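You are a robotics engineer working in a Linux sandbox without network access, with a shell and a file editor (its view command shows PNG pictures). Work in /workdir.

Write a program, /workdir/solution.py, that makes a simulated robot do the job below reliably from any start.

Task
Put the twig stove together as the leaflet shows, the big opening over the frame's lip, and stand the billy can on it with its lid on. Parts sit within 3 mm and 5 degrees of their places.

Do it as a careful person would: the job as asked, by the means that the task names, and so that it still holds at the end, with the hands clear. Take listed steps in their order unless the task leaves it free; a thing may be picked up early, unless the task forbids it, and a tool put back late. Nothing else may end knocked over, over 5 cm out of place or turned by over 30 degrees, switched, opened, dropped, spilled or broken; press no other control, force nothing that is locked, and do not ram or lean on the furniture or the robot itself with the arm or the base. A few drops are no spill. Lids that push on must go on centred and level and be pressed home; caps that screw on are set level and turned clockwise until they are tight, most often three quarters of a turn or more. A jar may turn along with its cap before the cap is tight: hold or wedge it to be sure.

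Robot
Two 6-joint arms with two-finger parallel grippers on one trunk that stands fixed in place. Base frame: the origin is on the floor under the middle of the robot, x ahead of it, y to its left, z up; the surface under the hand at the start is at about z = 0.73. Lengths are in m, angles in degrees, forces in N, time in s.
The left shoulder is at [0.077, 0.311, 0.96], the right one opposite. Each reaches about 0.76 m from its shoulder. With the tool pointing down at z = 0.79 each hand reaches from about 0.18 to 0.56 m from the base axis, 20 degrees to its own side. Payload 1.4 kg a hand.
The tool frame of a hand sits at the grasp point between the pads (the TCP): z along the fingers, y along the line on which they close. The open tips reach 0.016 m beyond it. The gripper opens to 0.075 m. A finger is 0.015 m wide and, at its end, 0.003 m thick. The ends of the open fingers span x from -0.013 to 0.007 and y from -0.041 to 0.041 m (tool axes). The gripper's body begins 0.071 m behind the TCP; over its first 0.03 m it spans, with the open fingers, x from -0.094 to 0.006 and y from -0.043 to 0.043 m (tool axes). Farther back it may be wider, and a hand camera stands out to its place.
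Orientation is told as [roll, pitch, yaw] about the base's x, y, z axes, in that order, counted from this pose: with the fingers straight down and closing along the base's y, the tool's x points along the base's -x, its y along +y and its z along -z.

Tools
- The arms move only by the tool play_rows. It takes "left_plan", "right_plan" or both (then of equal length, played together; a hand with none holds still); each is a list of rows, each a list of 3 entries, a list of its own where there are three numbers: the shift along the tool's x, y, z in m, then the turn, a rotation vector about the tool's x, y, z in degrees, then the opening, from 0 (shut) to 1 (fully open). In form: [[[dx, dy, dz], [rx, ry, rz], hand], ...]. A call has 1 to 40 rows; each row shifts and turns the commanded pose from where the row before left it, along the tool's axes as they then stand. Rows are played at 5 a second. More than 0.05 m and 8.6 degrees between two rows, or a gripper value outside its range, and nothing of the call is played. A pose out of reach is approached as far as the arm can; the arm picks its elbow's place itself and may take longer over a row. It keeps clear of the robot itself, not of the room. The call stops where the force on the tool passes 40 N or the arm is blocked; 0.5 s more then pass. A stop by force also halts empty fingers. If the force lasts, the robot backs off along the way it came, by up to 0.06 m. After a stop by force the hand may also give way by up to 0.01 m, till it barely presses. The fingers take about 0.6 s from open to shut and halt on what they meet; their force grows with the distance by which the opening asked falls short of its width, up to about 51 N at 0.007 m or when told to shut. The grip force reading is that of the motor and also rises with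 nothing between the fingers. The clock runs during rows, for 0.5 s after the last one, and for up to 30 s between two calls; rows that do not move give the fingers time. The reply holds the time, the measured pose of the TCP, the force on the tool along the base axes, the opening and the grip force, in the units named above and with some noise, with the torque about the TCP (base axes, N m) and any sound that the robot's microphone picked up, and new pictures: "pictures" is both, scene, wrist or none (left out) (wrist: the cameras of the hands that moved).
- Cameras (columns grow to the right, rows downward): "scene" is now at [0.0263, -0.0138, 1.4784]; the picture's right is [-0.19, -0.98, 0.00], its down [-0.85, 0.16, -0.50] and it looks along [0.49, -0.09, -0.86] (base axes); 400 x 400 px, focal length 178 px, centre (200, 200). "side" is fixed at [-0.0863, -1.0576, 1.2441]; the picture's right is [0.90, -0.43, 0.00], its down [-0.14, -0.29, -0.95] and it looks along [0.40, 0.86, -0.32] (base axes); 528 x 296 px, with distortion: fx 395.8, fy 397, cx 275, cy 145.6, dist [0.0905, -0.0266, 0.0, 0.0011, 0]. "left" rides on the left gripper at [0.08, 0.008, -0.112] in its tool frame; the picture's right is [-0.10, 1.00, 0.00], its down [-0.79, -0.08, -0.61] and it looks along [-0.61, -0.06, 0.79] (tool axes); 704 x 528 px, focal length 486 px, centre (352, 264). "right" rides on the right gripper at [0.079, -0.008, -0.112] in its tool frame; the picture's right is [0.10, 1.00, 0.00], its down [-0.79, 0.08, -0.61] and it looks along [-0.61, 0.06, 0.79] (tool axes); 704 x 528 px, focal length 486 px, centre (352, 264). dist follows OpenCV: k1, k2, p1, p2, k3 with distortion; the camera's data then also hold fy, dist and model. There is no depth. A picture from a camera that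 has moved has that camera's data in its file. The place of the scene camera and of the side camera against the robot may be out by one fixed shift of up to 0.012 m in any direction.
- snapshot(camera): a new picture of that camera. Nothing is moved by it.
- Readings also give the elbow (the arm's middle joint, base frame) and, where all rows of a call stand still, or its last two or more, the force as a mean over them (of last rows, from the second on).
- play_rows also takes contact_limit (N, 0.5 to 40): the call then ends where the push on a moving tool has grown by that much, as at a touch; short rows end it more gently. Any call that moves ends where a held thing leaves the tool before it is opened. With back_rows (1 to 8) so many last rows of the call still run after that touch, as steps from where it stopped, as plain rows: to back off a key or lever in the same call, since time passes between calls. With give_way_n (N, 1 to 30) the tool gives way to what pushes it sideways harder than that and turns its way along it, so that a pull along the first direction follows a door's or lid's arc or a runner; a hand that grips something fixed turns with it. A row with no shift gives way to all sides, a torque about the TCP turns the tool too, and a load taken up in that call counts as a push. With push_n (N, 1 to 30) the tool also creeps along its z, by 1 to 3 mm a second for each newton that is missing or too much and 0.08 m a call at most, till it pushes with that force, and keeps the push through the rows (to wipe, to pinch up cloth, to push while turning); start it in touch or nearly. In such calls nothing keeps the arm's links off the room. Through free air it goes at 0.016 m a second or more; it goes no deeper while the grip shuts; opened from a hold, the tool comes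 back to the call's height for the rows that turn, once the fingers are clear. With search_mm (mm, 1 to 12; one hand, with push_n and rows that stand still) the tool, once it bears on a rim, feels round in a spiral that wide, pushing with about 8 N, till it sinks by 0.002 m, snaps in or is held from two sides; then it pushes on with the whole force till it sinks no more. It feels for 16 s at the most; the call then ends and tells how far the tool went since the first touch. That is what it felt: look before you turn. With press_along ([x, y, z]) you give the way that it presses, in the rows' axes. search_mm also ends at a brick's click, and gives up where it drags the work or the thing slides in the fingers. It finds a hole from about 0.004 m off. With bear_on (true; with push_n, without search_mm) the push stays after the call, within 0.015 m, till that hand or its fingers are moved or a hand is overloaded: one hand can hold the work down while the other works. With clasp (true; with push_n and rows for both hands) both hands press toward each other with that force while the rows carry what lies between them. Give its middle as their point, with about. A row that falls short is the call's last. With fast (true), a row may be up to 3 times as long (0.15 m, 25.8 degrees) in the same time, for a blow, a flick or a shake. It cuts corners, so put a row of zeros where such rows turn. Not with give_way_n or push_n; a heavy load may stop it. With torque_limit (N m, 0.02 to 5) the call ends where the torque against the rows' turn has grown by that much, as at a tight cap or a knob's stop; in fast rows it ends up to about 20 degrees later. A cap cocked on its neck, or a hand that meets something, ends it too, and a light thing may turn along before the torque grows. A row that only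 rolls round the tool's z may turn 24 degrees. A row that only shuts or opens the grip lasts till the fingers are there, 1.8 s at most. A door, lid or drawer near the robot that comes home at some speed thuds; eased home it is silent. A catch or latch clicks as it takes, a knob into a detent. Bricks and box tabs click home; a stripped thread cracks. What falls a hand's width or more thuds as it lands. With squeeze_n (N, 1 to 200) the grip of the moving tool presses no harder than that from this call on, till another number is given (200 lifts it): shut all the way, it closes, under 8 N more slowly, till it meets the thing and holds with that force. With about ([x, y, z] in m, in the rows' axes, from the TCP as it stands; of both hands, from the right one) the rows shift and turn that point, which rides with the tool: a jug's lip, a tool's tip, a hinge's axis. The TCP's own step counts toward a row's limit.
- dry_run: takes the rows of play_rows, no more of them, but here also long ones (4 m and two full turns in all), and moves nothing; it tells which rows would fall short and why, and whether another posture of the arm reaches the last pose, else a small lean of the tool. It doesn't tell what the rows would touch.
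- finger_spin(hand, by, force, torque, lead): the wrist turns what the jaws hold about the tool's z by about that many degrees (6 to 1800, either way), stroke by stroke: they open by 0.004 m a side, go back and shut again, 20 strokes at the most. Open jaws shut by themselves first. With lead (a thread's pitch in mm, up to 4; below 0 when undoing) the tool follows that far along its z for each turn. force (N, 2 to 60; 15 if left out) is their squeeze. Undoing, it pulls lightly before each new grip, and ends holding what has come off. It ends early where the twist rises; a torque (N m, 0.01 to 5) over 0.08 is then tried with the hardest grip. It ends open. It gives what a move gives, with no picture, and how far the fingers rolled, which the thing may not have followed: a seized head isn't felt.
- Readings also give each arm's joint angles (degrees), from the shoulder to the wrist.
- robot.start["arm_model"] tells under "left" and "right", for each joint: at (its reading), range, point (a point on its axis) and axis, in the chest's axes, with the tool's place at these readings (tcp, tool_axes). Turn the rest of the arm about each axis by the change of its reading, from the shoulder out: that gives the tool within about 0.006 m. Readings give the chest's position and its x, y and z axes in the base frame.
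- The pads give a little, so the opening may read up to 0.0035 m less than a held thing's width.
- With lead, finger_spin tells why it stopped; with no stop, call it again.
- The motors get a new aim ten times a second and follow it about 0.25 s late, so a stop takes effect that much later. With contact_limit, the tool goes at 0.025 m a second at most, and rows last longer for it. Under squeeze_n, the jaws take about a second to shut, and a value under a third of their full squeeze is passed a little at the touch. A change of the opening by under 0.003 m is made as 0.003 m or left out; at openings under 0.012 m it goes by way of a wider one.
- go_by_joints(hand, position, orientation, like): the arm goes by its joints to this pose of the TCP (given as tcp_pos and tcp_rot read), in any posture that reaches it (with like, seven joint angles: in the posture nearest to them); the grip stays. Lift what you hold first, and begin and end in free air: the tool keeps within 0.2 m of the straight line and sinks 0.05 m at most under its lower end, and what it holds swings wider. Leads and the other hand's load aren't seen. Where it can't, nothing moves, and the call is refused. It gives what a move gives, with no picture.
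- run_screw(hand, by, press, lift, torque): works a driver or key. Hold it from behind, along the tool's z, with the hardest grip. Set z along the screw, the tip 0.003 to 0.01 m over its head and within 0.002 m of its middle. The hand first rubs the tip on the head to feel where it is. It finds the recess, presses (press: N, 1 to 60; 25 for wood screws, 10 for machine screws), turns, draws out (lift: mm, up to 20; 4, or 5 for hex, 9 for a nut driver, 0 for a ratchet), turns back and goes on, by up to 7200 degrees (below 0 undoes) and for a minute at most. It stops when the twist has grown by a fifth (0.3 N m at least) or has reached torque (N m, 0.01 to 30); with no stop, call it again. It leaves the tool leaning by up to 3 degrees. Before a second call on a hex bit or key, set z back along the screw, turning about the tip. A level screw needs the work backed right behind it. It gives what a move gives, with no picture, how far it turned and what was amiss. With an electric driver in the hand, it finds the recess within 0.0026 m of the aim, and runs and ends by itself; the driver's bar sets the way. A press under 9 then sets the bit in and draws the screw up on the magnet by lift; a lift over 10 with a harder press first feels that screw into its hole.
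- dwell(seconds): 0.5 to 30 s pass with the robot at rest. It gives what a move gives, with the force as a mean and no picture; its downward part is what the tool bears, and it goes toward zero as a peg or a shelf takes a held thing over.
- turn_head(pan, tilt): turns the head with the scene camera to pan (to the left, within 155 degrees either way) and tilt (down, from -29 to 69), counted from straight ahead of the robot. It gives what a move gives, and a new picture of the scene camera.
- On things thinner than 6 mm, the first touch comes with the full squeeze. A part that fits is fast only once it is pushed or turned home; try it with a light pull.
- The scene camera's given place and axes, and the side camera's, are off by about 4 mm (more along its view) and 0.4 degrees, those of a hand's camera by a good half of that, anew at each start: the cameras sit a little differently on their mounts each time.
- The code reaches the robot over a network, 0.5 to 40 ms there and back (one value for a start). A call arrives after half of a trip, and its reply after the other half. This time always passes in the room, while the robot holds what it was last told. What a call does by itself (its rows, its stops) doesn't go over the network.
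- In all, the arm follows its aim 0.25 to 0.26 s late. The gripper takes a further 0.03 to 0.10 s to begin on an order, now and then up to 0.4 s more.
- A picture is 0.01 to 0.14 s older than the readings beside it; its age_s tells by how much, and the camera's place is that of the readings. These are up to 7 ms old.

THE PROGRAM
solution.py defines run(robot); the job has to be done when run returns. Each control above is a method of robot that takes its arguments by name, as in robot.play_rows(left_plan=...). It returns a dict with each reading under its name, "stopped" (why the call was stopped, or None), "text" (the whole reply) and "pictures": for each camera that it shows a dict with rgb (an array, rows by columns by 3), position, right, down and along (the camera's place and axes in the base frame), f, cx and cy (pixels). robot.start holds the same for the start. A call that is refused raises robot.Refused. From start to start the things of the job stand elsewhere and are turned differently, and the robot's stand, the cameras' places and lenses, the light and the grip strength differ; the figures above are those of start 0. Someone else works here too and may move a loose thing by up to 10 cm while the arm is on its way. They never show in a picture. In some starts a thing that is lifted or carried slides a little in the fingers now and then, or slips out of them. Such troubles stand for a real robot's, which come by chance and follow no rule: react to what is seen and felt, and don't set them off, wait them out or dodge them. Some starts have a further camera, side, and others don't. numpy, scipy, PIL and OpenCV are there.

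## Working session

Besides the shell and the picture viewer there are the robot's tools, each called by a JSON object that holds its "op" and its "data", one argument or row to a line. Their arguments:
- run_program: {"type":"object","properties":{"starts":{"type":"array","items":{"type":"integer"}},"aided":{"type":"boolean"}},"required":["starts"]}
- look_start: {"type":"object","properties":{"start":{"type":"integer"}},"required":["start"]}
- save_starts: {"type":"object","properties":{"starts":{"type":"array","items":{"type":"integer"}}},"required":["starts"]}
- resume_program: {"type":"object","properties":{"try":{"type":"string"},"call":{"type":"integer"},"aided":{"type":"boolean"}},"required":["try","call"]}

Start 0 reads:
t: 0.0
left_tcp_pos: [0.2609, 0.4651, 0.9683]
left_tcp_rot: [0.5, 0.2, 0.1]
left_contact_force: [-0.3, -0.1, 0.2]
left_moment: [0.01, 0.03, 0.02]
left_grip_width: 0.0751
left_grip_force: 0.0
left_joint angles: [-33.8, 5.0, 0.0, 102.1, 72.8, 90.5, -33.7]
left_elbow: [0.096, 0.3239, 1.2229]
right_tcp_pos: [0.313, -0.1182, 0.9693]
right_tcp_rot: [-0.2, -0.4, 0.2]
right_contact_force: [0.3, -0.4, 0.8]
right_moment: [0.01, 0.0, 0.01]
right_grip_width: 0.0751
right_grip_force: 0.0
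right_joint angles: [31.7, 16.6, 0.0, 87.9, 75.3, 90.4, 31.5]
right_elbow: [0.141, -0.25, 1.2131]
chest position: [0.0, 0.0002, 0.96]
chest axes: [[1.0, -0.0004, 0.0], [0.0004, 1.0, 0.0], [0.0, 0.0, 1.0]]
head pan, tilt: [-10.8, 59.7]
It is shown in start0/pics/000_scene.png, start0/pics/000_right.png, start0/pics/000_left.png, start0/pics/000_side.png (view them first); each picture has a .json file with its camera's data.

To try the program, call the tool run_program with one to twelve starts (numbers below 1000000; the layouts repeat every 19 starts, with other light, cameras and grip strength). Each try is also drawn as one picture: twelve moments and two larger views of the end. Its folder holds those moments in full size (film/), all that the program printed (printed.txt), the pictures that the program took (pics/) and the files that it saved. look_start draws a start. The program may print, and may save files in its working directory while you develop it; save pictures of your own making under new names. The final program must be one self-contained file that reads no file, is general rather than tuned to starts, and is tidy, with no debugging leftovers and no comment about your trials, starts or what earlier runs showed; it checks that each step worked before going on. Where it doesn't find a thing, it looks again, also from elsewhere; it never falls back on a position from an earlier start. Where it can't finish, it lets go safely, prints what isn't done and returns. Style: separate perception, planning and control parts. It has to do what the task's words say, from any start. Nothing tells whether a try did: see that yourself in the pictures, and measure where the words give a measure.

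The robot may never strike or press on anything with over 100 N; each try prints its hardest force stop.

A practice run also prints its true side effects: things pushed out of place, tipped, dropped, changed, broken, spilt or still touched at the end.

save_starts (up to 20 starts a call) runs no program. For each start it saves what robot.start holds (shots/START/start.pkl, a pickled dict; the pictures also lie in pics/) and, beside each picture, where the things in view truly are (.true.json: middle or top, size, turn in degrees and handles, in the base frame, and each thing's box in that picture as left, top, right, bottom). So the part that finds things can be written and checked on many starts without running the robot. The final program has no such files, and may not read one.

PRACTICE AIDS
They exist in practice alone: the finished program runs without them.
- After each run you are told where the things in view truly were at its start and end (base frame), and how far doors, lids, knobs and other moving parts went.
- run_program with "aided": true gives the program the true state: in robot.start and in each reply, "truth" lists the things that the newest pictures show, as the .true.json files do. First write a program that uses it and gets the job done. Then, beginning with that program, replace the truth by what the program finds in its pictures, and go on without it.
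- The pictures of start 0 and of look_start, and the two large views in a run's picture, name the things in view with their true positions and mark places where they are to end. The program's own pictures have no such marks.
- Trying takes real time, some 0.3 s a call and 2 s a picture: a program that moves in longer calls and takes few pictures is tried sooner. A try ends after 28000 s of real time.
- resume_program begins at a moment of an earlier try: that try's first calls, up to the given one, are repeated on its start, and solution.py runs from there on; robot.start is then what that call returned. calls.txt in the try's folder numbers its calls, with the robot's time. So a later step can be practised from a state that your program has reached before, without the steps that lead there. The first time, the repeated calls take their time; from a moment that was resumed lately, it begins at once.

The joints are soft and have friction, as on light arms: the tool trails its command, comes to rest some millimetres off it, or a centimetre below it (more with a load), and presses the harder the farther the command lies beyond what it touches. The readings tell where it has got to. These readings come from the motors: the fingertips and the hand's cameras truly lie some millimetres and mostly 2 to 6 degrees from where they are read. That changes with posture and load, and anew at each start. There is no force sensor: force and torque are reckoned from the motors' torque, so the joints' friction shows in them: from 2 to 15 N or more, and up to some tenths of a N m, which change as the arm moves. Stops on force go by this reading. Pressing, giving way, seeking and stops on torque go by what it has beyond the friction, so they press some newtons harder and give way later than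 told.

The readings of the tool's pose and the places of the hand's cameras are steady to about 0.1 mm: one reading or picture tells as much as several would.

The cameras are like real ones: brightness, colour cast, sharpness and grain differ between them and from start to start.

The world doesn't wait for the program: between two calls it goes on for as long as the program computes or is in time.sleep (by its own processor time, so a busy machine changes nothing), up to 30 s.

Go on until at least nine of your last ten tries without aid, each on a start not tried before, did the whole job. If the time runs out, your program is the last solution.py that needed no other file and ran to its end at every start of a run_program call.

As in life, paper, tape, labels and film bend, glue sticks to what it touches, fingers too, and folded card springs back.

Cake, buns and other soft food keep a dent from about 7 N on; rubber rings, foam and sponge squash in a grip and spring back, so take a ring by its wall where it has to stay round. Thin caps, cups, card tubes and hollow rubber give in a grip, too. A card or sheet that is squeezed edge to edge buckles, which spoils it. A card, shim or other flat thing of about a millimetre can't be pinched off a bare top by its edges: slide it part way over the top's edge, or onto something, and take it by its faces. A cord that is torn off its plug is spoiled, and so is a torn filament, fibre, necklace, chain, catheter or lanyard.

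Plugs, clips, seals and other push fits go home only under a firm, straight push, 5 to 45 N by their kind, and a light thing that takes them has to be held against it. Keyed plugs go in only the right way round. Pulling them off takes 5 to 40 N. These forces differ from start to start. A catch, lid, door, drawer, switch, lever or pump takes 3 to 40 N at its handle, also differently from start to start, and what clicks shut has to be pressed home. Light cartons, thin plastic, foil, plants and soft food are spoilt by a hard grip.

```bash
cd /workdir; ls -laR . | head -50; for f in start0/pics/*.json; do echo $f; cat $f; echo; done; nproc; free -g; python3 -c "import numpy, scipy, cv2, PIL; print(numpy.__version__, scipy.__version__, cv2.__version__, PIL.__version__)"; python3 --version
```

```text
.:
total 16
drwxr-xr-x  4 agent agent 4096 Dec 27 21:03 .
drwxr-xr-x 22 root  root  4096 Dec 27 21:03 ..
drwxr-xr-x  2 agent agent 4096 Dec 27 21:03 pics
drwxr-xr-x  3 agent agent 4096 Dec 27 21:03 start0

./pics:
total 8
drwxr-xr-x 2 agent agent 4096 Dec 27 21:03 .
drwxr-xr-x 4 agent agent 4096 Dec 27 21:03 ..

./start0:
total 12
drwxr-xr-x 3 agent agent 4096 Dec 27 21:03 .
drwxr-xr-x 4 agent agent 4096 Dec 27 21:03 ..
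drwxr-xr-x 2 agent agent 4096 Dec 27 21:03 pics

./start0/pics:
total 1664
drwxr-xr-x 2 agent agent   4096 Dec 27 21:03 .
drwxr-xr-x 3 agent agent   4096 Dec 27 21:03 ..
-rw-r--r-- 1 agent agent    198 Jan  1  1970 000_left.json
-rw-r--r-- 1 agent agent 560795 Jan  1  1970 000_left.png
-rw-r--r-- 1 agent agent    200 Jan  1  1970 000_right.json
-rw-r--r-- 1 agent agent 555056 Jan  1  1970 000_right.png
-rw-r--r-- 1 agent agent    200 Jan  1  1970 000_scene.json
-rw-r--r-- 1 agent agent 291601 Jan  1  1970 000_scene.png
-rw-r--r-- 1 agent agent    274 Jan  1  1970 000_side.json
-rw-r--r-- 1 agent agent 265445 Jan  1  1970 000_side.png
start0/pics/000_left.json
{"position": [0.1819, 0.472, 1.0809], "right": [0.0979, 0.9951, 0.0079], "down": [0.7882, -0.0824, 0.6098], "along": [0.6075, -0.0535, -0.7925], "f": 486.1, "cx": 352.0, "cy": 264.0, "age_s": 0.048}
start0/pics/000_right.json
{"position": [0.2323, -0.1265, 1.0804], "right": [-0.0994, 0.9951, -0.0042], "down": [0.7824, 0.0809, 0.6175], "along": [0.6147, 0.0581, -0.7866], "f": 486.1, "cx": 352.0, "cy": 264.0, "age_s": 0.031}
start0/pics/000_scene.json
{"position": [0.0263, -0.0138, 1.4784], "right": [-0.1879, -0.9822, 0.0], "down": [-0.8484, 0.1623, -0.5038], "along": [0.4948, -0.0947, -0.8638], "f": 178.1, "cx": 200.0, "cy": 200.0, "age_s": 0.052}
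start0/pics/000_side.json
{"position": [-0.0863, -1.0576, 1.2441], "right": [0.9047, -0.4261, 0.0], "down": [-0.1365, -0.2897, -0.9473], "along": [0.4037, 0.857, -0.3202], "f": 395.8, "cx": 275.0, "cy": 145.6, "fy": 397.0, "dist": [0.0905, -0.0266, 0.0, 0.0011, 0], "model": "radial", "age_s": 0.031}
2
               total        used        free      shared  buff/cache   available
Mem:               3           0           3           0           0           3
Swap:              0           0           0
2.3.5 1.16.1 4.12.0 12.3.0
Python 3.13.15
```

View /workdir/start0/pics/000_scene.png

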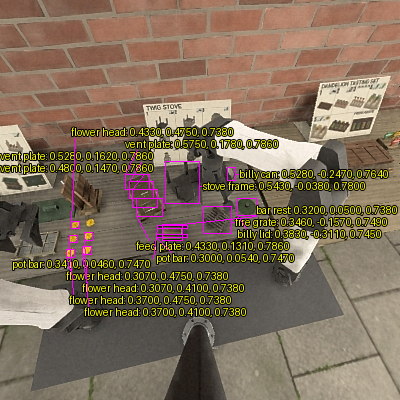

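View /workdir/start0/pics/000_right.png

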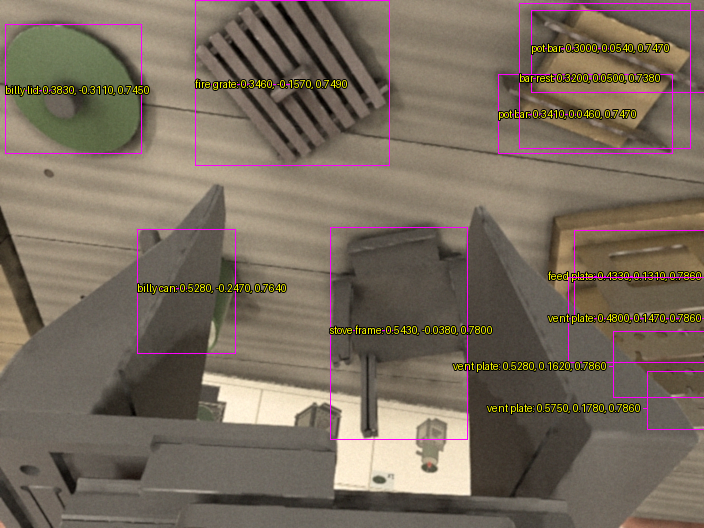

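View /workdir/start0/pics/000_left.png

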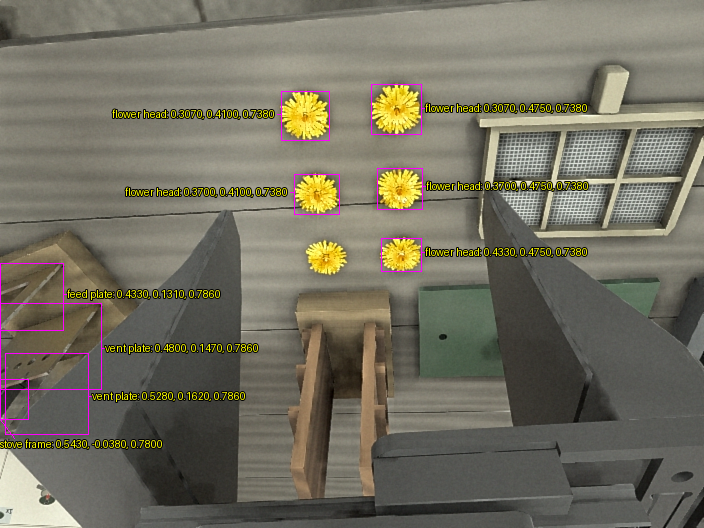

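View /workdir/start0/pics/000_side.png

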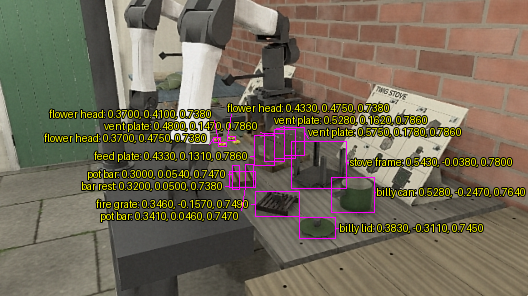

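{"op": "save_starts", "data": {
  "starts": [0,1,2,3,4,5,6,7,8,9,10,11,12,13,14,15,16,17,18]
}}

```text
shots/0: start.pkl, pics/000_scene.true.json, pics/000_right.true.json, pics/000_left.true.json, pics/000_side.true.json
shots/1: start.pkl, pics/000_scene.true.json, pics/000_right.true.json, pics/000_left.true.json, pics/000_side.true.json
shots/2: start.pkl, pics/000_scene.true.json, pics/000_right.true.json, pics/000_left.true.json, pics/000_side.true.json
shots/3: start.pkl, pics/000_scene.true.json, pics/000_right.true.json, pics/000_left.true.json, pics/000_side.true.json
shots/4: start.pkl, pics/000_scene.true.json, pics/000_right.true.json, pics/000_left.true.json, pics/000_side.true.json
shots/5: start.pkl, pics/000_scene.true.json, pics/000_right.true.json, pics/000_left.true.json, pics/000_side.true.json
shots/6: start.pkl, pics/000_scene.true.json, pics/000_right.true.json, pics/000_left.true.json, pics/000_side.true.json
shots/7: start.pkl, pics/000_scene.true.json, pics/000_right.true.json, pics/000_left.true.json, pics/000_side.true.json
shots/8: start.pkl, pics/000_scene.true.json, pics/000_right.true.json, pics/000_left.true.json, pics/000_side.true.json
shots/9: start.pkl, pics/000_scene.true.json, pics/000_right.true.json, pics/000_left.true.json, pics/000_side.true.json
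shots/10: start.pkl, pics/000_scene.true.json, pics/000_right.true.json, pics/000_left.true.json, pics/000_side.true.json
shots/11: start.pkl, pics/000_scene.true.json, pics/000_right.true.json, pics/000_left.true.json, pics/000_side.true.json
shots/12: start.pkl, pics/000_scene.true.json, pics/000_right.true.json, pics/000_left.true.json, pics/000_side.true.json
shots/13: start.pkl, pics/000_scene.true.json, pics/000_right.true.json, pics/000_left.true.json, pics/000_side.true.json
shots/14: start.pkl, pics/000_scene.true.json, pics/000_right.true.json, pics/000_left.true.json, pics/000_side.true.json
shots/15: start.pkl, pics/000_scene.true.json, pics/000_right.true.json, pics/000_left.true.json, pics/000_side.true.json
shots/16: start.pkl, pics/000_scene.true.json, pics/000_right.true.json, pics/000_left.true.json, pics/000_side.true.json
shots/17: start.pkl, pics/000_scene.true.json, pics/000_right.true.json, pics/000_left.true.json, pics/000_side.true.json
shots/18: start.pkl, pics/000_scene.true.json, pics/000_right.true.json, pics/000_left.true.json, pics/000_side.true.json
```

{"op": "look_start", "data": {
  "start": 1
}}

```text
t: 0.0
left_tcp_pos: [0.2676, 0.4542, 0.9687]
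left_tcp_rot: [0.4, 0.5, -0.1]
left_contact_force: [-0.8, 0.7, -0.1]
left_moment: [0.02, 0.0, -0.01]
left_grip_width: 0.0749
left_grip_force: 0.1
left_joint angles: [-31.2, 5.3, 0.0, 101.7, 73.3, 90.6, -31.2]
left_elbow: [0.0982, 0.323, 1.2229]
right_tcp_pos: [0.2998, -0.1467, 0.9691]
right_tcp_rot: [0.4, -0.1, 0.0]
right_contact_force: [-0.1, 0.5, 0.3]
right_moment: [0.0, -0.02, -0.03]
right_grip_width: 0.0749
right_grip_force: 0.0
right_joint angles: [28.2, 10.8, 0.0, 95.2, 73.7, 89.7, 28.2]
right_elbow: [0.1209, -0.2669, 1.2191]
chest position: [-0.0, 0.0001, 0.96]
chest axes: [[1.0, -0.0004, 0.0], [0.0004, 1.0, 0.0], [0.0, 0.0, 1.0]]
head pan, tilt: [-13.6, 65.8]
pictures: runs/002_start1/pics/000_scene.png, runs/002_start1/pics/000_right.png, runs/002_start1/pics/000_left.png, runs/002_start1/pics/000_side.png
```

```bash
cd /workdir; ls shots/0 shots/0/pics runs runs/*; cat shots/0/pics/000_scene.true.json; echo; python3 -c "
import pickle
d=pickle.load(open('shots/0/start.pkl','rb'))
for k,v in d.items():
    if k=='pictures':
        for c,p in v.items(): print(c,{a:(b if a!='rgb' else b.shape) for a,b in p.items()})
    else: print(k,':',v)
"
```

```text
runs:
002_start1

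runs/002_start1:
pics

shots/0:
pics
start.pkl

shots/0/pics:
000_left.json
000_left.png
000_left.true.json
000_right.json
000_right.png
000_right.true.json
000_scene.json
000_scene.png
000_scene.true.json
000_side.json
000_side.png
000_side.true.json
{"time_s": 0.0, "things": [{"name": "stove frame", "centre": [0.543, -0.038, 0.78], "size": [0.124, 0.16, 0.1], "yaw": -68.0, "tilt": 0, "foot_top_z": [0.73, 0.83], "box": [165, 161, 199, 203]}, {"name": "fire grate", "centre": [0.346, -0.157, 0.749], "size": [0.098, 0.098, 0.038], "yaw": -138.0, "tilt": 0, "foot_top_z": [0.73, 0.768], "box": [203, 206, 231, 233]}, {"name": "feed plate", "centre": [0.433, 0.131, 0.786], "size": [0.099, 0.002, 0.1], "yaw": -72.0, "tilt": 2, "foot_top_z": [0.736, 0.836], "box": [136, 198, 162, 216]}, {"name": "vent plate", "centre": [0.48, 0.147, 0.786], "size": [0.099, 0.002, 0.1], "yaw": -72.0, "tilt": 2, "foot_top_z": [0.736, 0.836], "box": [132, 189, 157, 207]}, {"name": "vent plate", "centre": [0.528, 0.162, 0.786], "size": [0.099, 0.002, 0.1], "yaw": -72.0, "tilt": 2, "foot_top_z": [0.736, 0.836], "box": [129, 181, 153, 198]}, {"name": "vent plate", "centre": [0.575, 0.178, 0.786], "size": [0.099, 0.002, 0.1], "yaw": -72.0, "tilt": 2, "foot_top_z": [0.736, 0.836], "box": [125, 174, 149, 189]}, {"name": "pot bar", "centre": [0.3, 0.054, 0.747], "size": [0.128, 0.002, 0.03], "yaw": -101.0, "tilt": 0, "foot_top_z": [0.732, 0.762], "box": [156, 234, 187, 237]}, {"name": "pot bar", "centre": [0.341, 0.046, 0.747], "size": [0.128, 0.002, 0.03], "yaw": -101.0, "tilt": 0, "foot_top_z": [0.732, 0.762], "box": [157, 225, 187, 228]}, {"name": "billy can", "centre": [0.528, -0.247, 0.764], "size": [0.129, 0.088, 0.068], "yaw": -173.0, "tilt": 0, "foot_top_z": [0.73, 0.798], "box": [227, 167, 235, 180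]}, {"name": "billy lid", "centre": [0.383, -0.311, 0.745], "size": [0.09, 0.09, 0.03], "yaw": -171.0, "tilt": 0, "foot_top_z": [0.73, 0.76], "box": [237, 198, 256, 215]}, {"name": "flower head", "centre": [0.307, 0.475, 0.738], "size": [0.033, 0.033, 0.015], "yaw": -86.0, "tilt": 0, "foot_top_z": [0.73, 0.745], "box": [66, 249, 74, 257]}, {"name": "flower head", "centre": [0.307, 0.41, 0.738], "size": [0.033, 0.033, 0.015], "yaw": -95.0, "tilt": 0, "foot_top_z": [0.73, 0.745], "box": [82, 246, 91, 254]}, {"name": "flower head", "centre": [0.37, 0.475, 0.738], "size": [0.033, 0.033, 0.015], "yaw": 93.0, "tilt": 0, "foot_top_z": [0.73, 0.745], "box": [69, 235, 77, 242]}, {"name": "flower head", "centre": [0.37, 0.41, 0.738], "size": [0.033, 0.033, 0.015], "yaw": -86.0, "tilt": 0, "foot_top_z": [0.73, 0.745], "box": [84, 232, 92, 240]}, {"name": "flower head", "centre": [0.433, 0.475, 0.738], "size": [0.033, 0.033, 0.015], "yaw": -95.0, "tilt": 0, "foot_top_z": [0.73, 0.745], "box": [71, 221, 79, 228]}, {"name": "bar rest", "centre": [0.32, 0.05, 0.738], "size": [0.08, 0.07, 0.016], "yaw": -101.0, "tilt": 0, "foot_top_z": [0.73, 0.746], "box": [162, 224, 182, 240]}]}
stopped : None
text : t: 0.0
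left_tcp_pos: [0.2609, 0.4651, 0.9683]
left_tcp_rot: [0.5, 0.2, 0.1]
left_contact_force: [-0.3, -0.1, 0.2]
left_moment: [0.01, 0.03, 0.02]
left_grip_width: 0.0751
left_grip_force: 0.0
left_joint angles: [-33.8, 5.0, 0.0, 102.1, 72.8, 90.5, -33.7]
left_elbow: [0.096, 0.3239, 1.2229]
right_tcp_pos: [0.313, -0.1182, 0.9693]
right_tcp_rot: [-0.2, -0.4, 0.2]
right_contact_force: [0.3, -0.4, 0.8]
right_moment: [0.01, 0.0, 0.01]
right_grip_width: 0.0751
right_grip_force: 0.0
right_joint angles: [31.7, 16.6, 0.0, 87.9, 75.3, 90.4, 31.5]
right_elbow: [0.141, -0.25, 1.2131]
chest position: [0.0, 0.0002, 0.96]
chest axes: [[1.0, -0.0004, 0.0], [0.0004, 1.0, 0.0], [0.0, 0.0, 1.0]]
head pan, tilt: [-10.8, 59.7]
t : 0.0
left_tcp_pos : [0.2609, 0.4651, 0.9683]
left_tcp_rot : [0.5, 0.2, 0.1]
left_contact_force : [-0.3, -0.1, 0.2]
left_moment : [0.01, 0.03, 0.02]
left_grip_width : 0.0751
left_grip_force : 0.0
left_joint angles : [-33.8, 5.0, 0.0, 102.1, 72.8, 90.5, -33.7]
left_elbow : [0.096, 0.3239, 1.2229]
right_tcp_pos : [0.313, -0.1182, 0.9693]
right_tcp_rot : [-0.2, -0.4, 0.2]
right_contact_force : [0.3, -0.4, 0.8]
right_moment : [0.01, 0.0, 0.01]
right_grip_width : 0.0751
right_grip_force : 0.0
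right_joint angles : [31.7, 16.6, 0.0, 87.9, 75.3, 90.4, 31.5]
right_elbow : [0.141, -0.25, 1.2131]
chest position : [0.0, 0.0002, 0.96]
chest axes : [[1.0, -0.0004, 0.0], [0.0004, 1.0, 0.0], [0.0, 0.0, 1.0]]
head pan, tilt : [-10.8, 59.7]
scene {'position': array([ 0.0263, -0.0138,  1.4784]), 'right': array([-0.1879, -0.9822,  0.    ]), 'down': array([-0.8484,  0.1623, -0.5038]), 'along': array([ 0.4948, -0.0947, -0.8638]), 'f': 178.1, 'cx': 200.0, 'cy': 200.0, 'age_s': 0.052, 'rgb': (400, 400, 3)}
right {'position': array([ 0.2323, -0.1265,  1.0804]), 'right': array([-0.0994,  0.9951, -0.0042]), 'down': array([0.7824, 0.0809, 0.6175]), 'along': array([ 0.6147,  0.0581, -0.7866]), 'f': 486.1, 'cx': 352.0, 'cy': 264.0, 'age_s': 0.031, 'rgb': (528, 704, 3)}
left {'position': array([0.1819, 0.472 , 1.0809]), 'right': array([0.0979, 0.9951, 0.0079]), 'down': array([ 0.7882, -0.0824,  0.6098]), 'along': array([ 0.6075, -0.0535, -0.7925]), 'f': 486.1, 'cx': 352.0, 'cy': 264.0, 'age_s': 0.048, 'rgb': (528, 704, 3)}
side {'position': array([-0.0863, -1.0576,  1.2441]), 'right': array([ 0.9047, -0.4261,  0.    ]), 'down': array([-0.1365, -0.2897, -0.9473]), 'along': array([ 0.4037,  0.857 , -0.3202]), 'f': 395.8, 'cx': 275.0, 'cy': 145.6, 'fy': 397.0, 'dist': array([ 0.0905, -0.0266,  0.    ,  0.0011,  0.    ]), 'model': 'radial', 'age_s': 0.031, 'rgb': (296, 528, 3)}
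arm_model : {'left': {'at': [-33.81, 4.99, 0.0, 102.1, 72.79, 90.47, -33.71], 'range': [[-148.0, 173.0], [-88.0, 118.0], [0.0, 0.0], [2.0, 175.0], [-88.0, 88.0], [2.0, 178.0], [-118.0, 118.0]], 'point': [[0.06, 0.3, -0.0409], [0.0766, 0.3111, 0.0], [0.0766, 0.3111, 0.0], [0.0957, 0.3239, 0.263], [0.305, 0.464, 0.2483], [0.3379, 0.4861, 0.1744], [0.305, 0.4644, 0.139]], 'axis': [[0.0, 0.0, -1.0], [-0.5564, 0.8309, 0.0], [0.0, 0.0, 0.0], [-0.5564, 0.8309, 0.0], [-0.5564, 0.8309, 0.0], [0.8309, 0.5564, 0.0019], [0.003, -0.0079, 1.0]], 'slides': [False, False, False, False, False, False, False], 'tcp': [0.2606, 0.4653, 0.0082], 'tool_axes': [[-1.0, -0.0018, 0.003], [-0.0017, 1.0, 0.008], [-0.003, 0.0079, -1.0]]}, 'right': {'at': [31.72, 16.61, 0.0, 87.85, 75.34, 90.38, 31.49], 'range': [[-148.0, 173.0], [-88.0, 118.0], [0.0, 0.0], [2.0, 175.0], [-88.0, 88.0], [2.0, 178.0], [-118.0, 118.0]], 'point': [[0.06, -0.3, -0.0409], [0.077, -0.2895, 0.0], [0.077, -0.2895, 0.0], [0.1412, -0.2498, 0.253], [0.3557, -0.1172, 0.2499], [0.3896, -0.0963, 0.176], [0.3562, -0.1172, 0.1406]], 'axis': [[0.0, 0.0, 1.0], [-0.5258, 0.8506, 0.0], [0.0, 0.0, 0.0], [-0.5258, 0.8506, 0.0], [-0.5258, 0.8506, 0.0], [-0.8506, -0.5258, -0.0034], [0.0063, -0.0038, -1.0]], 'slides': [False, False, False, False, False, False, False], 'tcp': [0.313, -0.1179, 0.0093], 'tool_axes': [[-1.0, -0.004, -0.0063], [-0.004, 1.0, -0.0038], [0.0063, -0.0038, -1.0]]}}
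```

View /workdir/runs/002_start1/pics/000_scene.png

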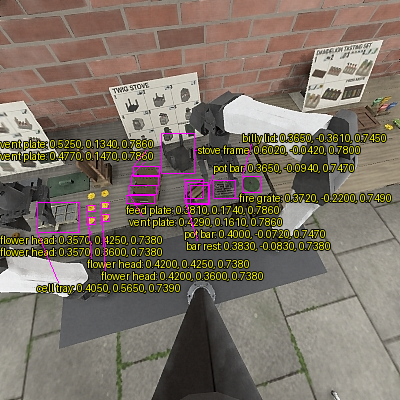

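```bash
cd /workdir; cat > tab.py <<'E'
import json,pickle,glob
for s in range(19):
    th={}
    for f in sorted(glob.glob(f'shots/{s}/pics/*.true.json')):
        for t in json.load(open(f))['things']:
            th[(t['name'],tuple(t['centre']))]=t
    d=pickle.load(open(f'shots/{s}/start.pkl','rb'))
    print('== start',s,d['left_tcp_pos'],d['right_tcp_pos'],d['head pan, tilt'],list(d['pictures']), d['chest position'], [round(p['f']) for p in d['pictures'].values()])
    for k,t in sorted(th.items()):
        if 'flower' in k[0]: continue
        print('   ',t['name'],t['centre'],t['size'],t['yaw'],t['tilt'],t['foot_top_z'],{a:b for a,b in t.items() if a not in('name','centre','size','yaw','tilt','foot_top_z','box')} or '')
E
python3 tab.py | head -150
```

```text
== start 0 [0.2609, 0.4651, 0.9683] [0.313, -0.1182, 0.9693] [-10.8, 59.7] ['scene', 'right', 'left', 'side'] [0.0, 0.0002, 0.96] [178, 486, 486, 396]
    bar rest [0.32, 0.05, 0.738] [0.08, 0.07, 0.016] -101.0 0 [0.73, 0.746] 
    billy can [0.528, -0.247, 0.764] [0.129, 0.088, 0.068] -173.0 0 [0.73, 0.798] 
    billy lid [0.383, -0.311, 0.745] [0.09, 0.09, 0.03] -171.0 0 [0.73, 0.76] 
    feed plate [0.433, 0.131, 0.786] [0.099, 0.002, 0.1] -72.0 2 [0.736, 0.836] 
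    fire grate [0.346, -0.157, 0.749] [0.098, 0.098, 0.038] -138.0 0 [0.73, 0.768] 
    pot bar [0.3, 0.054, 0.747] [0.128, 0.002, 0.03] -101.0 0 [0.732, 0.762] 
    pot bar [0.341, 0.046, 0.747] [0.128, 0.002, 0.03] -101.0 0 [0.732, 0.762] 
    stove frame [0.543, -0.038, 0.78] [0.124, 0.16, 0.1] -68.0 0 [0.73, 0.83] 
    vent plate [0.48, 0.147, 0.786] [0.099, 0.002, 0.1] -72.0 2 [0.736, 0.836] 
    vent plate [0.528, 0.162, 0.786] [0.099, 0.002, 0.1] -72.0 2 [0.736, 0.836] 
    vent plate [0.575, 0.178, 0.786] [0.099, 0.002, 0.1] -72.0 2 [0.736, 0.836] 
== start 1 [0.2676, 0.4542, 0.9687] [0.2998, -0.1467, 0.9691] [-13.6, 65.8] ['scene', 'right', 'left', 'side'] [-0.0, 0.0001, 0.96] [167, 486, 486, 320]
    bar rest [0.383, -0.083, 0.738] [0.08, 0.07, 0.016] -58.0 0 [0.73, 0.746] 
    billy can [0.541, -0.258, 0.764] [0.129, 0.088, 0.068] 110.0 0 [0.73, 0.798] 
    billy lid [0.365, -0.361, 0.745] [0.09, 0.09, 0.03] -128.0 0 [0.73, 0.76] 
    cell tray [0.405, 0.565, 0.739] [0.17, 0.13, 0.018] -92.0 0 [0.73, 0.748] 
    feed plate [0.381, 0.174, 0.786] [0.099, 0.002, 0.1] -106.0 2 [0.736, 0.836] 
    fire grate [0.372, -0.22, 0.749] [0.098, 0.098, 0.038] -97.0 0 [0.73, 0.768] 
    pot bar [0.365, -0.094, 0.747] [0.128, 0.002, 0.03] -58.0 0 [0.732, 0.762] 
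    pot bar [0.4, -0.072, 0.747] [0.128, 0.002, 0.03] -58.0 0 [0.732, 0.762] 
    stove frame [0.602, -0.042, 0.78] [0.124, 0.16, 0.1] -71.0 0 [0.73, 0.83] 
    vent plate [0.429, 0.161, 0.786] [0.099, 0.002, 0.1] -106.0 2 [0.736, 0.836] 
    vent plate [0.477, 0.147, 0.786] [0.099, 0.002, 0.1] -106.0 2 [0.736, 0.836] 
    vent plate [0.525, 0.134, 0.786] [0.099, 0.002, 0.1] -106.0 2 [0.736, 0.836] 
== start 2 [0.3134, 0.2362, 1.0113] [0.2638, -0.0708, 0.9703] [-2.4, 57.7] ['scene', 'right', 'left', 'side'] [0.0, -0.0001, 0.9599] [201, 486, 486, 396]
    bar rest [0.383, 0.162, 0.738] [0.08, 0.07, 0.016] -89.0 0 [0.73, 0.746] 
    billy can [0.522, -0.181, 0.764] [0.129, 0.088, 0.068] 103.0 0 [0.73, 0.798] 
    billy lid [0.368, -0.251, 0.745] [0.09, 0.09, 0.03] -112.0 0 [0.73, 0.76] 
    drier end [0.592, 0.442, 0.828] [0.018, 0.096, 0.184] -90.0 0 [0.736, 0.92] 
    feed plate [0.483, 0.241, 0.786] [0.099, 0.002, 0.1] -76.0 2 [0.736, 0.836] 
    fire grate [0.387, -0.097, 0.749] [0.098, 0.098, 0.038] -93.0 0 [0.73, 0.768] 
    plate holder [0.558, 0.26, 0.741] [0.125, 0.19, 0.022] -76.0 0 [0.73, 0.752] 
    pot bar [0.362, 0.162, 0.747] [0.128, 0.002, 0.03] -89.0 0 [0.732, 0.762] 
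    pot bar [0.404, 0.163, 0.747] [0.128, 0.002, 0.03] -89.0 0 [0.732, 0.762] 
    stove frame [0.602, 0.02, 0.78] [0.124, 0.16, 0.1] -77.0 0 [0.73, 0.83] 
    vent plate [0.531, 0.253, 0.786] [0.099, 0.002, 0.1] -76.0 2 [0.736, 0.836] 
    vent plate [0.58, 0.265, 0.786] [0.099, 0.002, 0.1] -76.0 2 [0.736, 0.836] 
    vent plate [0.628, 0.277, 0.786] [0.099, 0.002, 0.1] -76.0 2 [0.736, 0.836] 
== start 3 [0.2245, 0.5029, 0.9686] [0.3212, -0.0909, 0.9698] [7.8, 61.7] ['scene', 'right', 'left', 'side'] [0.0001, -0.0002, 0.9602] [164, 486, 486, 396]
    bar rest [0.377, 0.077, 0.738] [0.08, 0.07, 0.016] -64.0 0 [0.73, 0.746] 
    billy can [0.568, -0.109, 0.764] [0.129, 0.088, 0.068] 76.0 0 [0.73, 0.798] 
    billy lid [0.371, -0.281, 0.745] [0.09, 0.09, 0.03] 174.0 0 [0.73, 0.76] 
    feed plate [0.407, 0.263, 0.786] [0.099, 0.002, 0.1] -101.0 2 [0.736, 0.836] 
    fire grate [0.358, -0.127, 0.749] [0.098, 0.098, 0.038] 48.0 0 [0.73, 0.768] 
    pot bar [0.358, 0.068, 0.747] [0.128, 0.002, 0.03] -64.0 0 [0.732, 0.762] 
    pot bar [0.396, 0.086, 0.747] [0.128, 0.002, 0.03] -64.0 0 [0.732, 0.762] 
    stove frame [0.527, 0.087, 0.78] [0.124, 0.16, 0.1] -88.0 0 [0.73, 0.83] 
    vent plate [0.456, 0.254, 0.786] [0.099, 0.002, 0.1] -101.0 2 [0.736, 0.836] 
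    vent plate [0.505, 0.245, 0.786] [0.099, 0.002, 0.1] -101.0 2 [0.736, 0.836] 
    vent plate [0.554, 0.236, 0.786] [0.099, 0.002, 0.1] -101.0 2 [0.736, 0.836] 
== start 4 [0.3234, 0.2811, 1.0193] [0.2712, -0.0197, 0.9699] [-0.4, 59.5] ['scene', 'right', 'left', 'side'] [-0.0001, -0.0001, 0.9599] [158, 486, 486, 378]
    bar rest [0.332, 0.086, 0.738] [0.08, 0.07, 0.016] -112.0 0 [0.73, 0.746] 
    billy can [0.572, -0.128, 0.764] [0.129, 0.088, 0.068] 106.0 0 [0.73, 0.798] 
    billy lid [0.344, -0.207, 0.745] [0.09, 0.09, 0.03] -93.0 0 [0.73, 0.76] 
    drier end [0.542, 0.492, 0.828] [0.018, 0.096, 0.184] -90.0 0 [0.736, 0.92] 
    feed plate [0.469, 0.298, 0.786] [0.099, 0.002, 0.1] -80.0 2 [0.736, 0.836] 
    fire grate [0.351, -0.074, 0.749] [0.098, 0.098, 0.038] 7.0 0 [0.73, 0.768] 
    plate holder [0.545, 0.311, 0.741] [0.125, 0.19, 0.022] -80.0 0 [0.73, 0.752] 
    pot bar [0.313, 0.094, 0.747] [0.128, 0.002, 0.03] -112.0 0 [0.732, 0.762] 
    pot bar [0.352, 0.078, 0.747] [0.128, 0.002, 0.03] -112.0 0 [0.732, 0.762] 
    stove frame [0.517, 0.102, 0.78] [0.124, 0.16, 0.1] 98.0 0 [0.73, 0.83] 
    vent plate [0.518, 0.306, 0.786] [0.099, 0.002, 0.1] -80.0 2 [0.736, 0.836] 
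    vent plate [0.567, 0.315, 0.786] [0.099, 0.002, 0.1] -80.0 2 [0.736, 0.836] 
    vent plate [0.616, 0.323, 0.786] [0.099, 0.002, 0.1] -80.0 2 [0.736, 0.836] 
== start 5 [0.2507, 0.4758, 0.9689] [0.3056, -0.1319, 0.9907] [-6.2, 59.0] ['scene', 'right', 'left', 'side'] [0.0001, 0.0001, 0.9601] [163, 486, 486, 336]
    bar rest [0.37, 0.044, 0.738] [0.08, 0.07, 0.016] -96.0 0 [0.73, 0.746] 
    billy can [0.554, -0.241, 0.764] [0.129, 0.088, 0.068] -106.0 0 [0.73, 0.798] 
    billy lid [0.406, -0.257, 0.745] [0.09, 0.09, 0.03] 93.0 0 [0.73, 0.76] 
    feed plate [0.481, 0.231, 0.786] [0.099, 0.002, 0.1] -80.0 2 [0.736, 0.836] 
    fire grate [0.401, -0.109, 0.749] [0.098, 0.098, 0.038] -88.0 0 [0.73, 0.768] 
    pot bar [0.349, 0.046, 0.747] [0.128, 0.002, 0.03] -96.0 0 [0.732, 0.762] 
    pot bar [0.391, 0.042, 0.747] [0.128, 0.002, 0.03] -96.0 0 [0.732, 0.762] 
    stove frame [0.578, -0.038, 0.78] [0.124, 0.16, 0.1] 129.0 0 [0.73, 0.83] 
    vent plate [0.53, 0.24, 0.786] [0.099, 0.002, 0.1] -80.0 2 [0.736, 0.836] 
    vent plate [0.579, 0.249, 0.786] [0.099, 0.002, 0.1] -80.0 2 [0.736, 0.836] 
    vent plate [0.629, 0.258, 0.786] [0.099, 0.002, 0.1] -80.0 2 [0.736, 0.836] 
== start 6 [0.2674, 0.4564, 0.9642] [0.3136, -0.1115, 0.9941] [-5.1, 51.6] ['scene', 'right', 'left', 'side'] [0.0001, 0.0001, 0.96] [162, 486, 486, 380]
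    bar rest [0.374, -0.075, 0.738] [0.08, 0.07, 0.016] -79.0 0 [0.73, 0.746] 
    billy can [0.511, -0.249, 0.764] [0.129, 0.088, 0.068] -91.0 0 [0.73, 0.798] 
    billy lid [0.479, -0.394, 0.745] [0.09, 0.09, 0.03] 77.0 0 [0.73, 0.76] 
    cell tray [0.355, 0.565, 0.739] [0.17, 0.13, 0.018] -92.0 0 [0.73, 0.748] 
    feed plate [0.474, 0.194, 0.786] [0.099, 0.002, 0.1] -128.0 2 [0.736, 0.836] 
    fire grate [0.375, -0.254, 0.749] [0.098, 0.098, 0.038] 66.0 0 [0.73, 0.768] 
    pot bar [0.354, -0.079, 0.747] [0.128, 0.002, 0.03] -79.0 0 [0.732, 0.762] 
    pot bar [0.395, -0.071, 0.747] [0.128, 0.002, 0.03] -79.0 0 [0.732, 0.762] 
    stove frame [0.532, -0.053, 0.78] [0.124, 0.16, 0.1] -80.0 0 [0.73, 0.83] 
    vent plate [0.513, 0.163, 0.786] [0.099, 0.002, 0.1] -128.0 2 [0.736, 0.836] 
    vent plate [0.552, 0.132, 0.786] [0.099, 0.002, 0.1] -128.0 2 [0.736, 0.836] 
    vent plate [0.592, 0.102, 0.786] [0.099, 0.002, 0.1] -128.0 2 [0.736, 0.836] 
== start 7 [0.2512, 0.4761, 0.9688] [0.3072, -0.1298, 0.9688] [-3.6, 59.9] ['scene', 'right', 'left', 'side'] [0.0001, -0.0001, 0.96] [178, 486, 486, 396]
    bar rest [0.325, 0.008, 0.738] [0.08, 0.07, 0.016] -79.0 0 [0.73, 0.746] 
    billy can [0.589, -0.193, 0.764] [0.129, 0.088, 0.068] 174.0 0 [0.73, 0.798] 
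    billy lid [0.44, -0.324, 0.745] [0.09, 0.09, 0.03] 5.0 0 [0.73, 0.76] 
    cell tray [0.355, 0.615, 0.739] [0.17, 0.13, 0.018] -92.0 0 [0.73, 0.748] 
    feed plate [0.425, 0.195, 0.786] [0.099, 0.002, 0.1] -87.0 2 [0.736, 0.836] 
    fire grate [0.431, -0.194, 0.749] [0.098, 0.098, 0.038] -66.0 0 [0.73, 0.768] 
    pot bar [0.305, 0.003, 0.747] [0.128, 0.002, 0.03] -79.0 0 [0.732, 0.762] 
    pot bar [0.346, 0.012, 0.747] [0.128, 0.002, 0.03] -79.0 0 [0.732, 0.762] 
    stove frame [0.528, 0.004, 0.78] [0.124, 0.16, 0.1] -146.0 0 [0.73, 0.83] 
    vent plate [0.475, 0.198, 0.786] [0.099, 0.002, 0.1] -87.0 2 [0.736, 0.836] 
    vent plate [0.525, 0.2, 0.786] [0.099, 0.002, 0.1] -87.0 2 [0.736, 0.836] 
    vent plate [0.575, 0.203, 0.786] [0.099, 0.002, 0.1] -87.0 2 [0.736, 0.836] 
== start 8 [0.3359, 0.2602, 0.9934] [0.2715, -0.019, 0.9712] [10.2, 61.1] ['scene', 'right', 'left', 'side'] [-0.0001, -0.0002, 0.9599] [176, 486, 486, 396]
    bar rest [0.343, 0.14, 0.738] [0.08, 0.07, 0.016] -107.0 0 [0.73, 0.746] 
    billy can [0.496, -0.14, 0.764] [0.129, 0.088, 0.068] 80.0 0 [0.73, 0.798] 
    billy lid [0.359, -0.212, 0.745] [0.09, 0.09, 0.03] 77.0 0 [0.73, 0.76] 
    drier end [0.542, 0.492, 0.828] [0.018, 0.096, 0.184] -90.0 0 [0.736, 0.92] 
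    feed plate [0.371, 0.32, 0.786] [0.099, 0.002, 0.1] -101.0 2 [0.736, 0.836] 
    fire grate [0.361, -0.056, 0.749] [0.098, 0.098, 0.038] -21.0 0 [0.73, 0.768] 
    plate holder [0.447, 0.306, 0.741] [0.125, 0.19, 0.022] -101.0 0 [0.73, 0.752] 
    pot bar [0.323, 0.147, 0.747] [0.128, 0.002, 0.03] -107.0 0 [0.732, 0.762] 
    pot bar [0.363, 0.134, 0.747] [0.128, 0.002, 0.03] -107.0 0 [0.732, 0.762] 
    stove frame [0.493, 0.111, 0.78] [0.124, 0.16, 0.1] -88.0 0 [0.73, 0.83] 
    vent plate [0.421, 0.311, 0.786] [0.099, 0.002, 0.1] -101.0 2 [0.736, 0.836] 
    vent plate [0.47, 0.302, 0.786] [0.099, 0.002, 0.1] -101.0 2 [0.736, 0.836] 
    vent plate [0.519, 0.292, 0.786] [0.099, 0.002, 0.1] -101.0 2 [0.736, 0.836] 
== start 9 [0.2395, 0.489, 1.0246] [0.2549, -0.0948, 1.0216] [-9.0, 60.6] ['scene', 'right', 'left', 'side'] [-0.0002, 0.0001, 0.96] [159, 486, 486, 323]
    billy can [0.524, -0.159, 0.764] [0.129, 0.088, 0.068] 18.0 0 [0.73, 0.798] 
    billy lid [0.392, -0.325, 0.745] [0.09, 0.09, 0.03] 114.0 0 [0.73, 0.76] 
    feed plate [0.408, 0.182, 0.786] [0.099, 0.002, 0.1] -81.0 2 [0.736, 0.836] 
    fire grate [0.356, -0.158, 0.749] [0.098, 0.098, 0.038] 22.0 0 [0.73, 0.768] 
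    pot bar [0.305, 0.164, 0.747] [0.128, 0.002, 0.03] -96.0 0 [0.732, 0.762] 
    pot bar [0.346, 0.159, 0.747] [0.128, 0.002, 0.03] -96.0 0 [0.732, 0.762] 
    stove frame [0.499, -0.004, 0.78] [0.124, 0.16, 0.1] -87.0 0 [0.73, 0.83] 
    vent plate [0.458, 0.19, 0.786] [0.099, 0.002, 0.1] -81.0 2 [0.736, 0.836] 
    vent plate [0.507, 0.198, 0.786] [0.099, 0.002, 0.1] -81.0 2 [0.736, 0.836] 
    vent plate [0.556, 0.205, 0.786] [0.099, 0.002, 0.1] -81.0 2 [0.736, 0.836] 
== start 10 [0.2576, 0.4665, 0.969] [0.3094, -0.1237, 0.9703] [-8.2, 57.7] ['scene', 'right', 'left', 'side'] [-0.0001, -0.0001, 0.96] [196, 486, 486, 330]
    bar rest [0.407, -0.017, 0.738] [0.08, 0.07, 0.016] -91.0 0 [0.73, 0.746] 
    billy can [0.505, -0.258, 0.764] [0.129, 0.088, 0.068] -92.0 0 [0.73, 0.798] 
    billy lid [0.375, -0.319, 0.745] [0.09, 0.09, 0.03] 33.0 0 [0.73, 0.76] 
    cell tray [0.405, 0.615, 0.739] [0.17, 0.13, 0.018] -92.0 0 [0.73, 0.748] 
    feed plate [0.379, 0.176, 0.786] [0.099, 0.002, 0.1] -82.0 2 [0.736, 0.836] 
    fire grate [0.369, -0.161, 0.749] [0.098, 0.098, 0.038] -81.0 0 [0.73, 0.768] 
    pot bar [0.386, -0.017, 0.747] [0.128, 0.002, 0.03] -91.0 0 [0.732, 0.762] 
    pot bar [0.428, -0.018, 0.747] [0.128, 0.002, 0.03] -91.0 0 [0.732, 0.762] 
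    stove frame [0.582, -0.027, 0.78] [0.124, 0.16, 0.1] 27.0 0 [0.73, 0.83] 
    vent plate [0.429, 0.183, 0.786] [0.099, 0.002, 0.1] -82.0 2 [0.736, 0.836] 
    vent plate [0.478, 0.19, 0.786] [0.099, 0.002, 0.1] -82.0 2 [0.736, 0.836] 
    vent plate [0.528, 0.196, 0.786] [0.099, 0.002, 0.1] -82.0 2 [0.736, 0.836] 
== start 11 [0.2624, 0.4639, 0.9663] [0.3079, -0.1266, 0.9695] [-12.3, 68.8] ['scene', 'right', 'left', 'side'] [0.0002, -0.0002, 0.9599] [161, 486, 486, 344]
    bar rest [0.309, -0.009, 0.738] [0.08, 0.07, 0.016] -78.0 0 [0.73, 0.746] 
    billy can [0.545, -0.239, 0.764] [0.129, 0.088, 0.068] -84.0 0 [0.73, 0.798] 
    billy lid [0.377, -0.385, 0.745] [0.09, 0.09, 0.03] 169.0 0 [0.73, 0.76] 
    cell tray [0.355, 0.565, 0.739] [0.17, 0.13, 0.018] -92.0 0 [0.73, 0.748] 
    feed plate [0.4, 0.176, 0.786] [0.099, 0.002, 0.1] -105.0 2 [0.736, 0.836] 
    fire grate [0.408, -0.24, 0.749] [0.098, 0.098, 0.038] 116.0 0 [0.73, 0.768] 
    pot bar [0.289, -0.013, 0.747] [0.128, 0.002, 0.03] -78.0 0 [0.732, 0.762] 
    pot bar [0.33, -0.004, 0.747] [0.128, 0.002, 0.03] -78.0 0 [0.732, 0.762] 
```

```bash
cd /workdir; mkdir -p v; python3 -c "
import cv2,numpy as np
ims=[cv2.resize(cv2.imread(f'shots/{s}/pics/000_scene.png')[70:290,60:340],None,fx=1.8,fy=1.8,interpolation=cv2.INTER_CUBIC) for s in range(12)]
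cv2.imwrite('v/a.png',np.vstack([np.hstack(ims[i*4:i*4+4]) for i in range(3)]))
"
```

```text
(no output)
```

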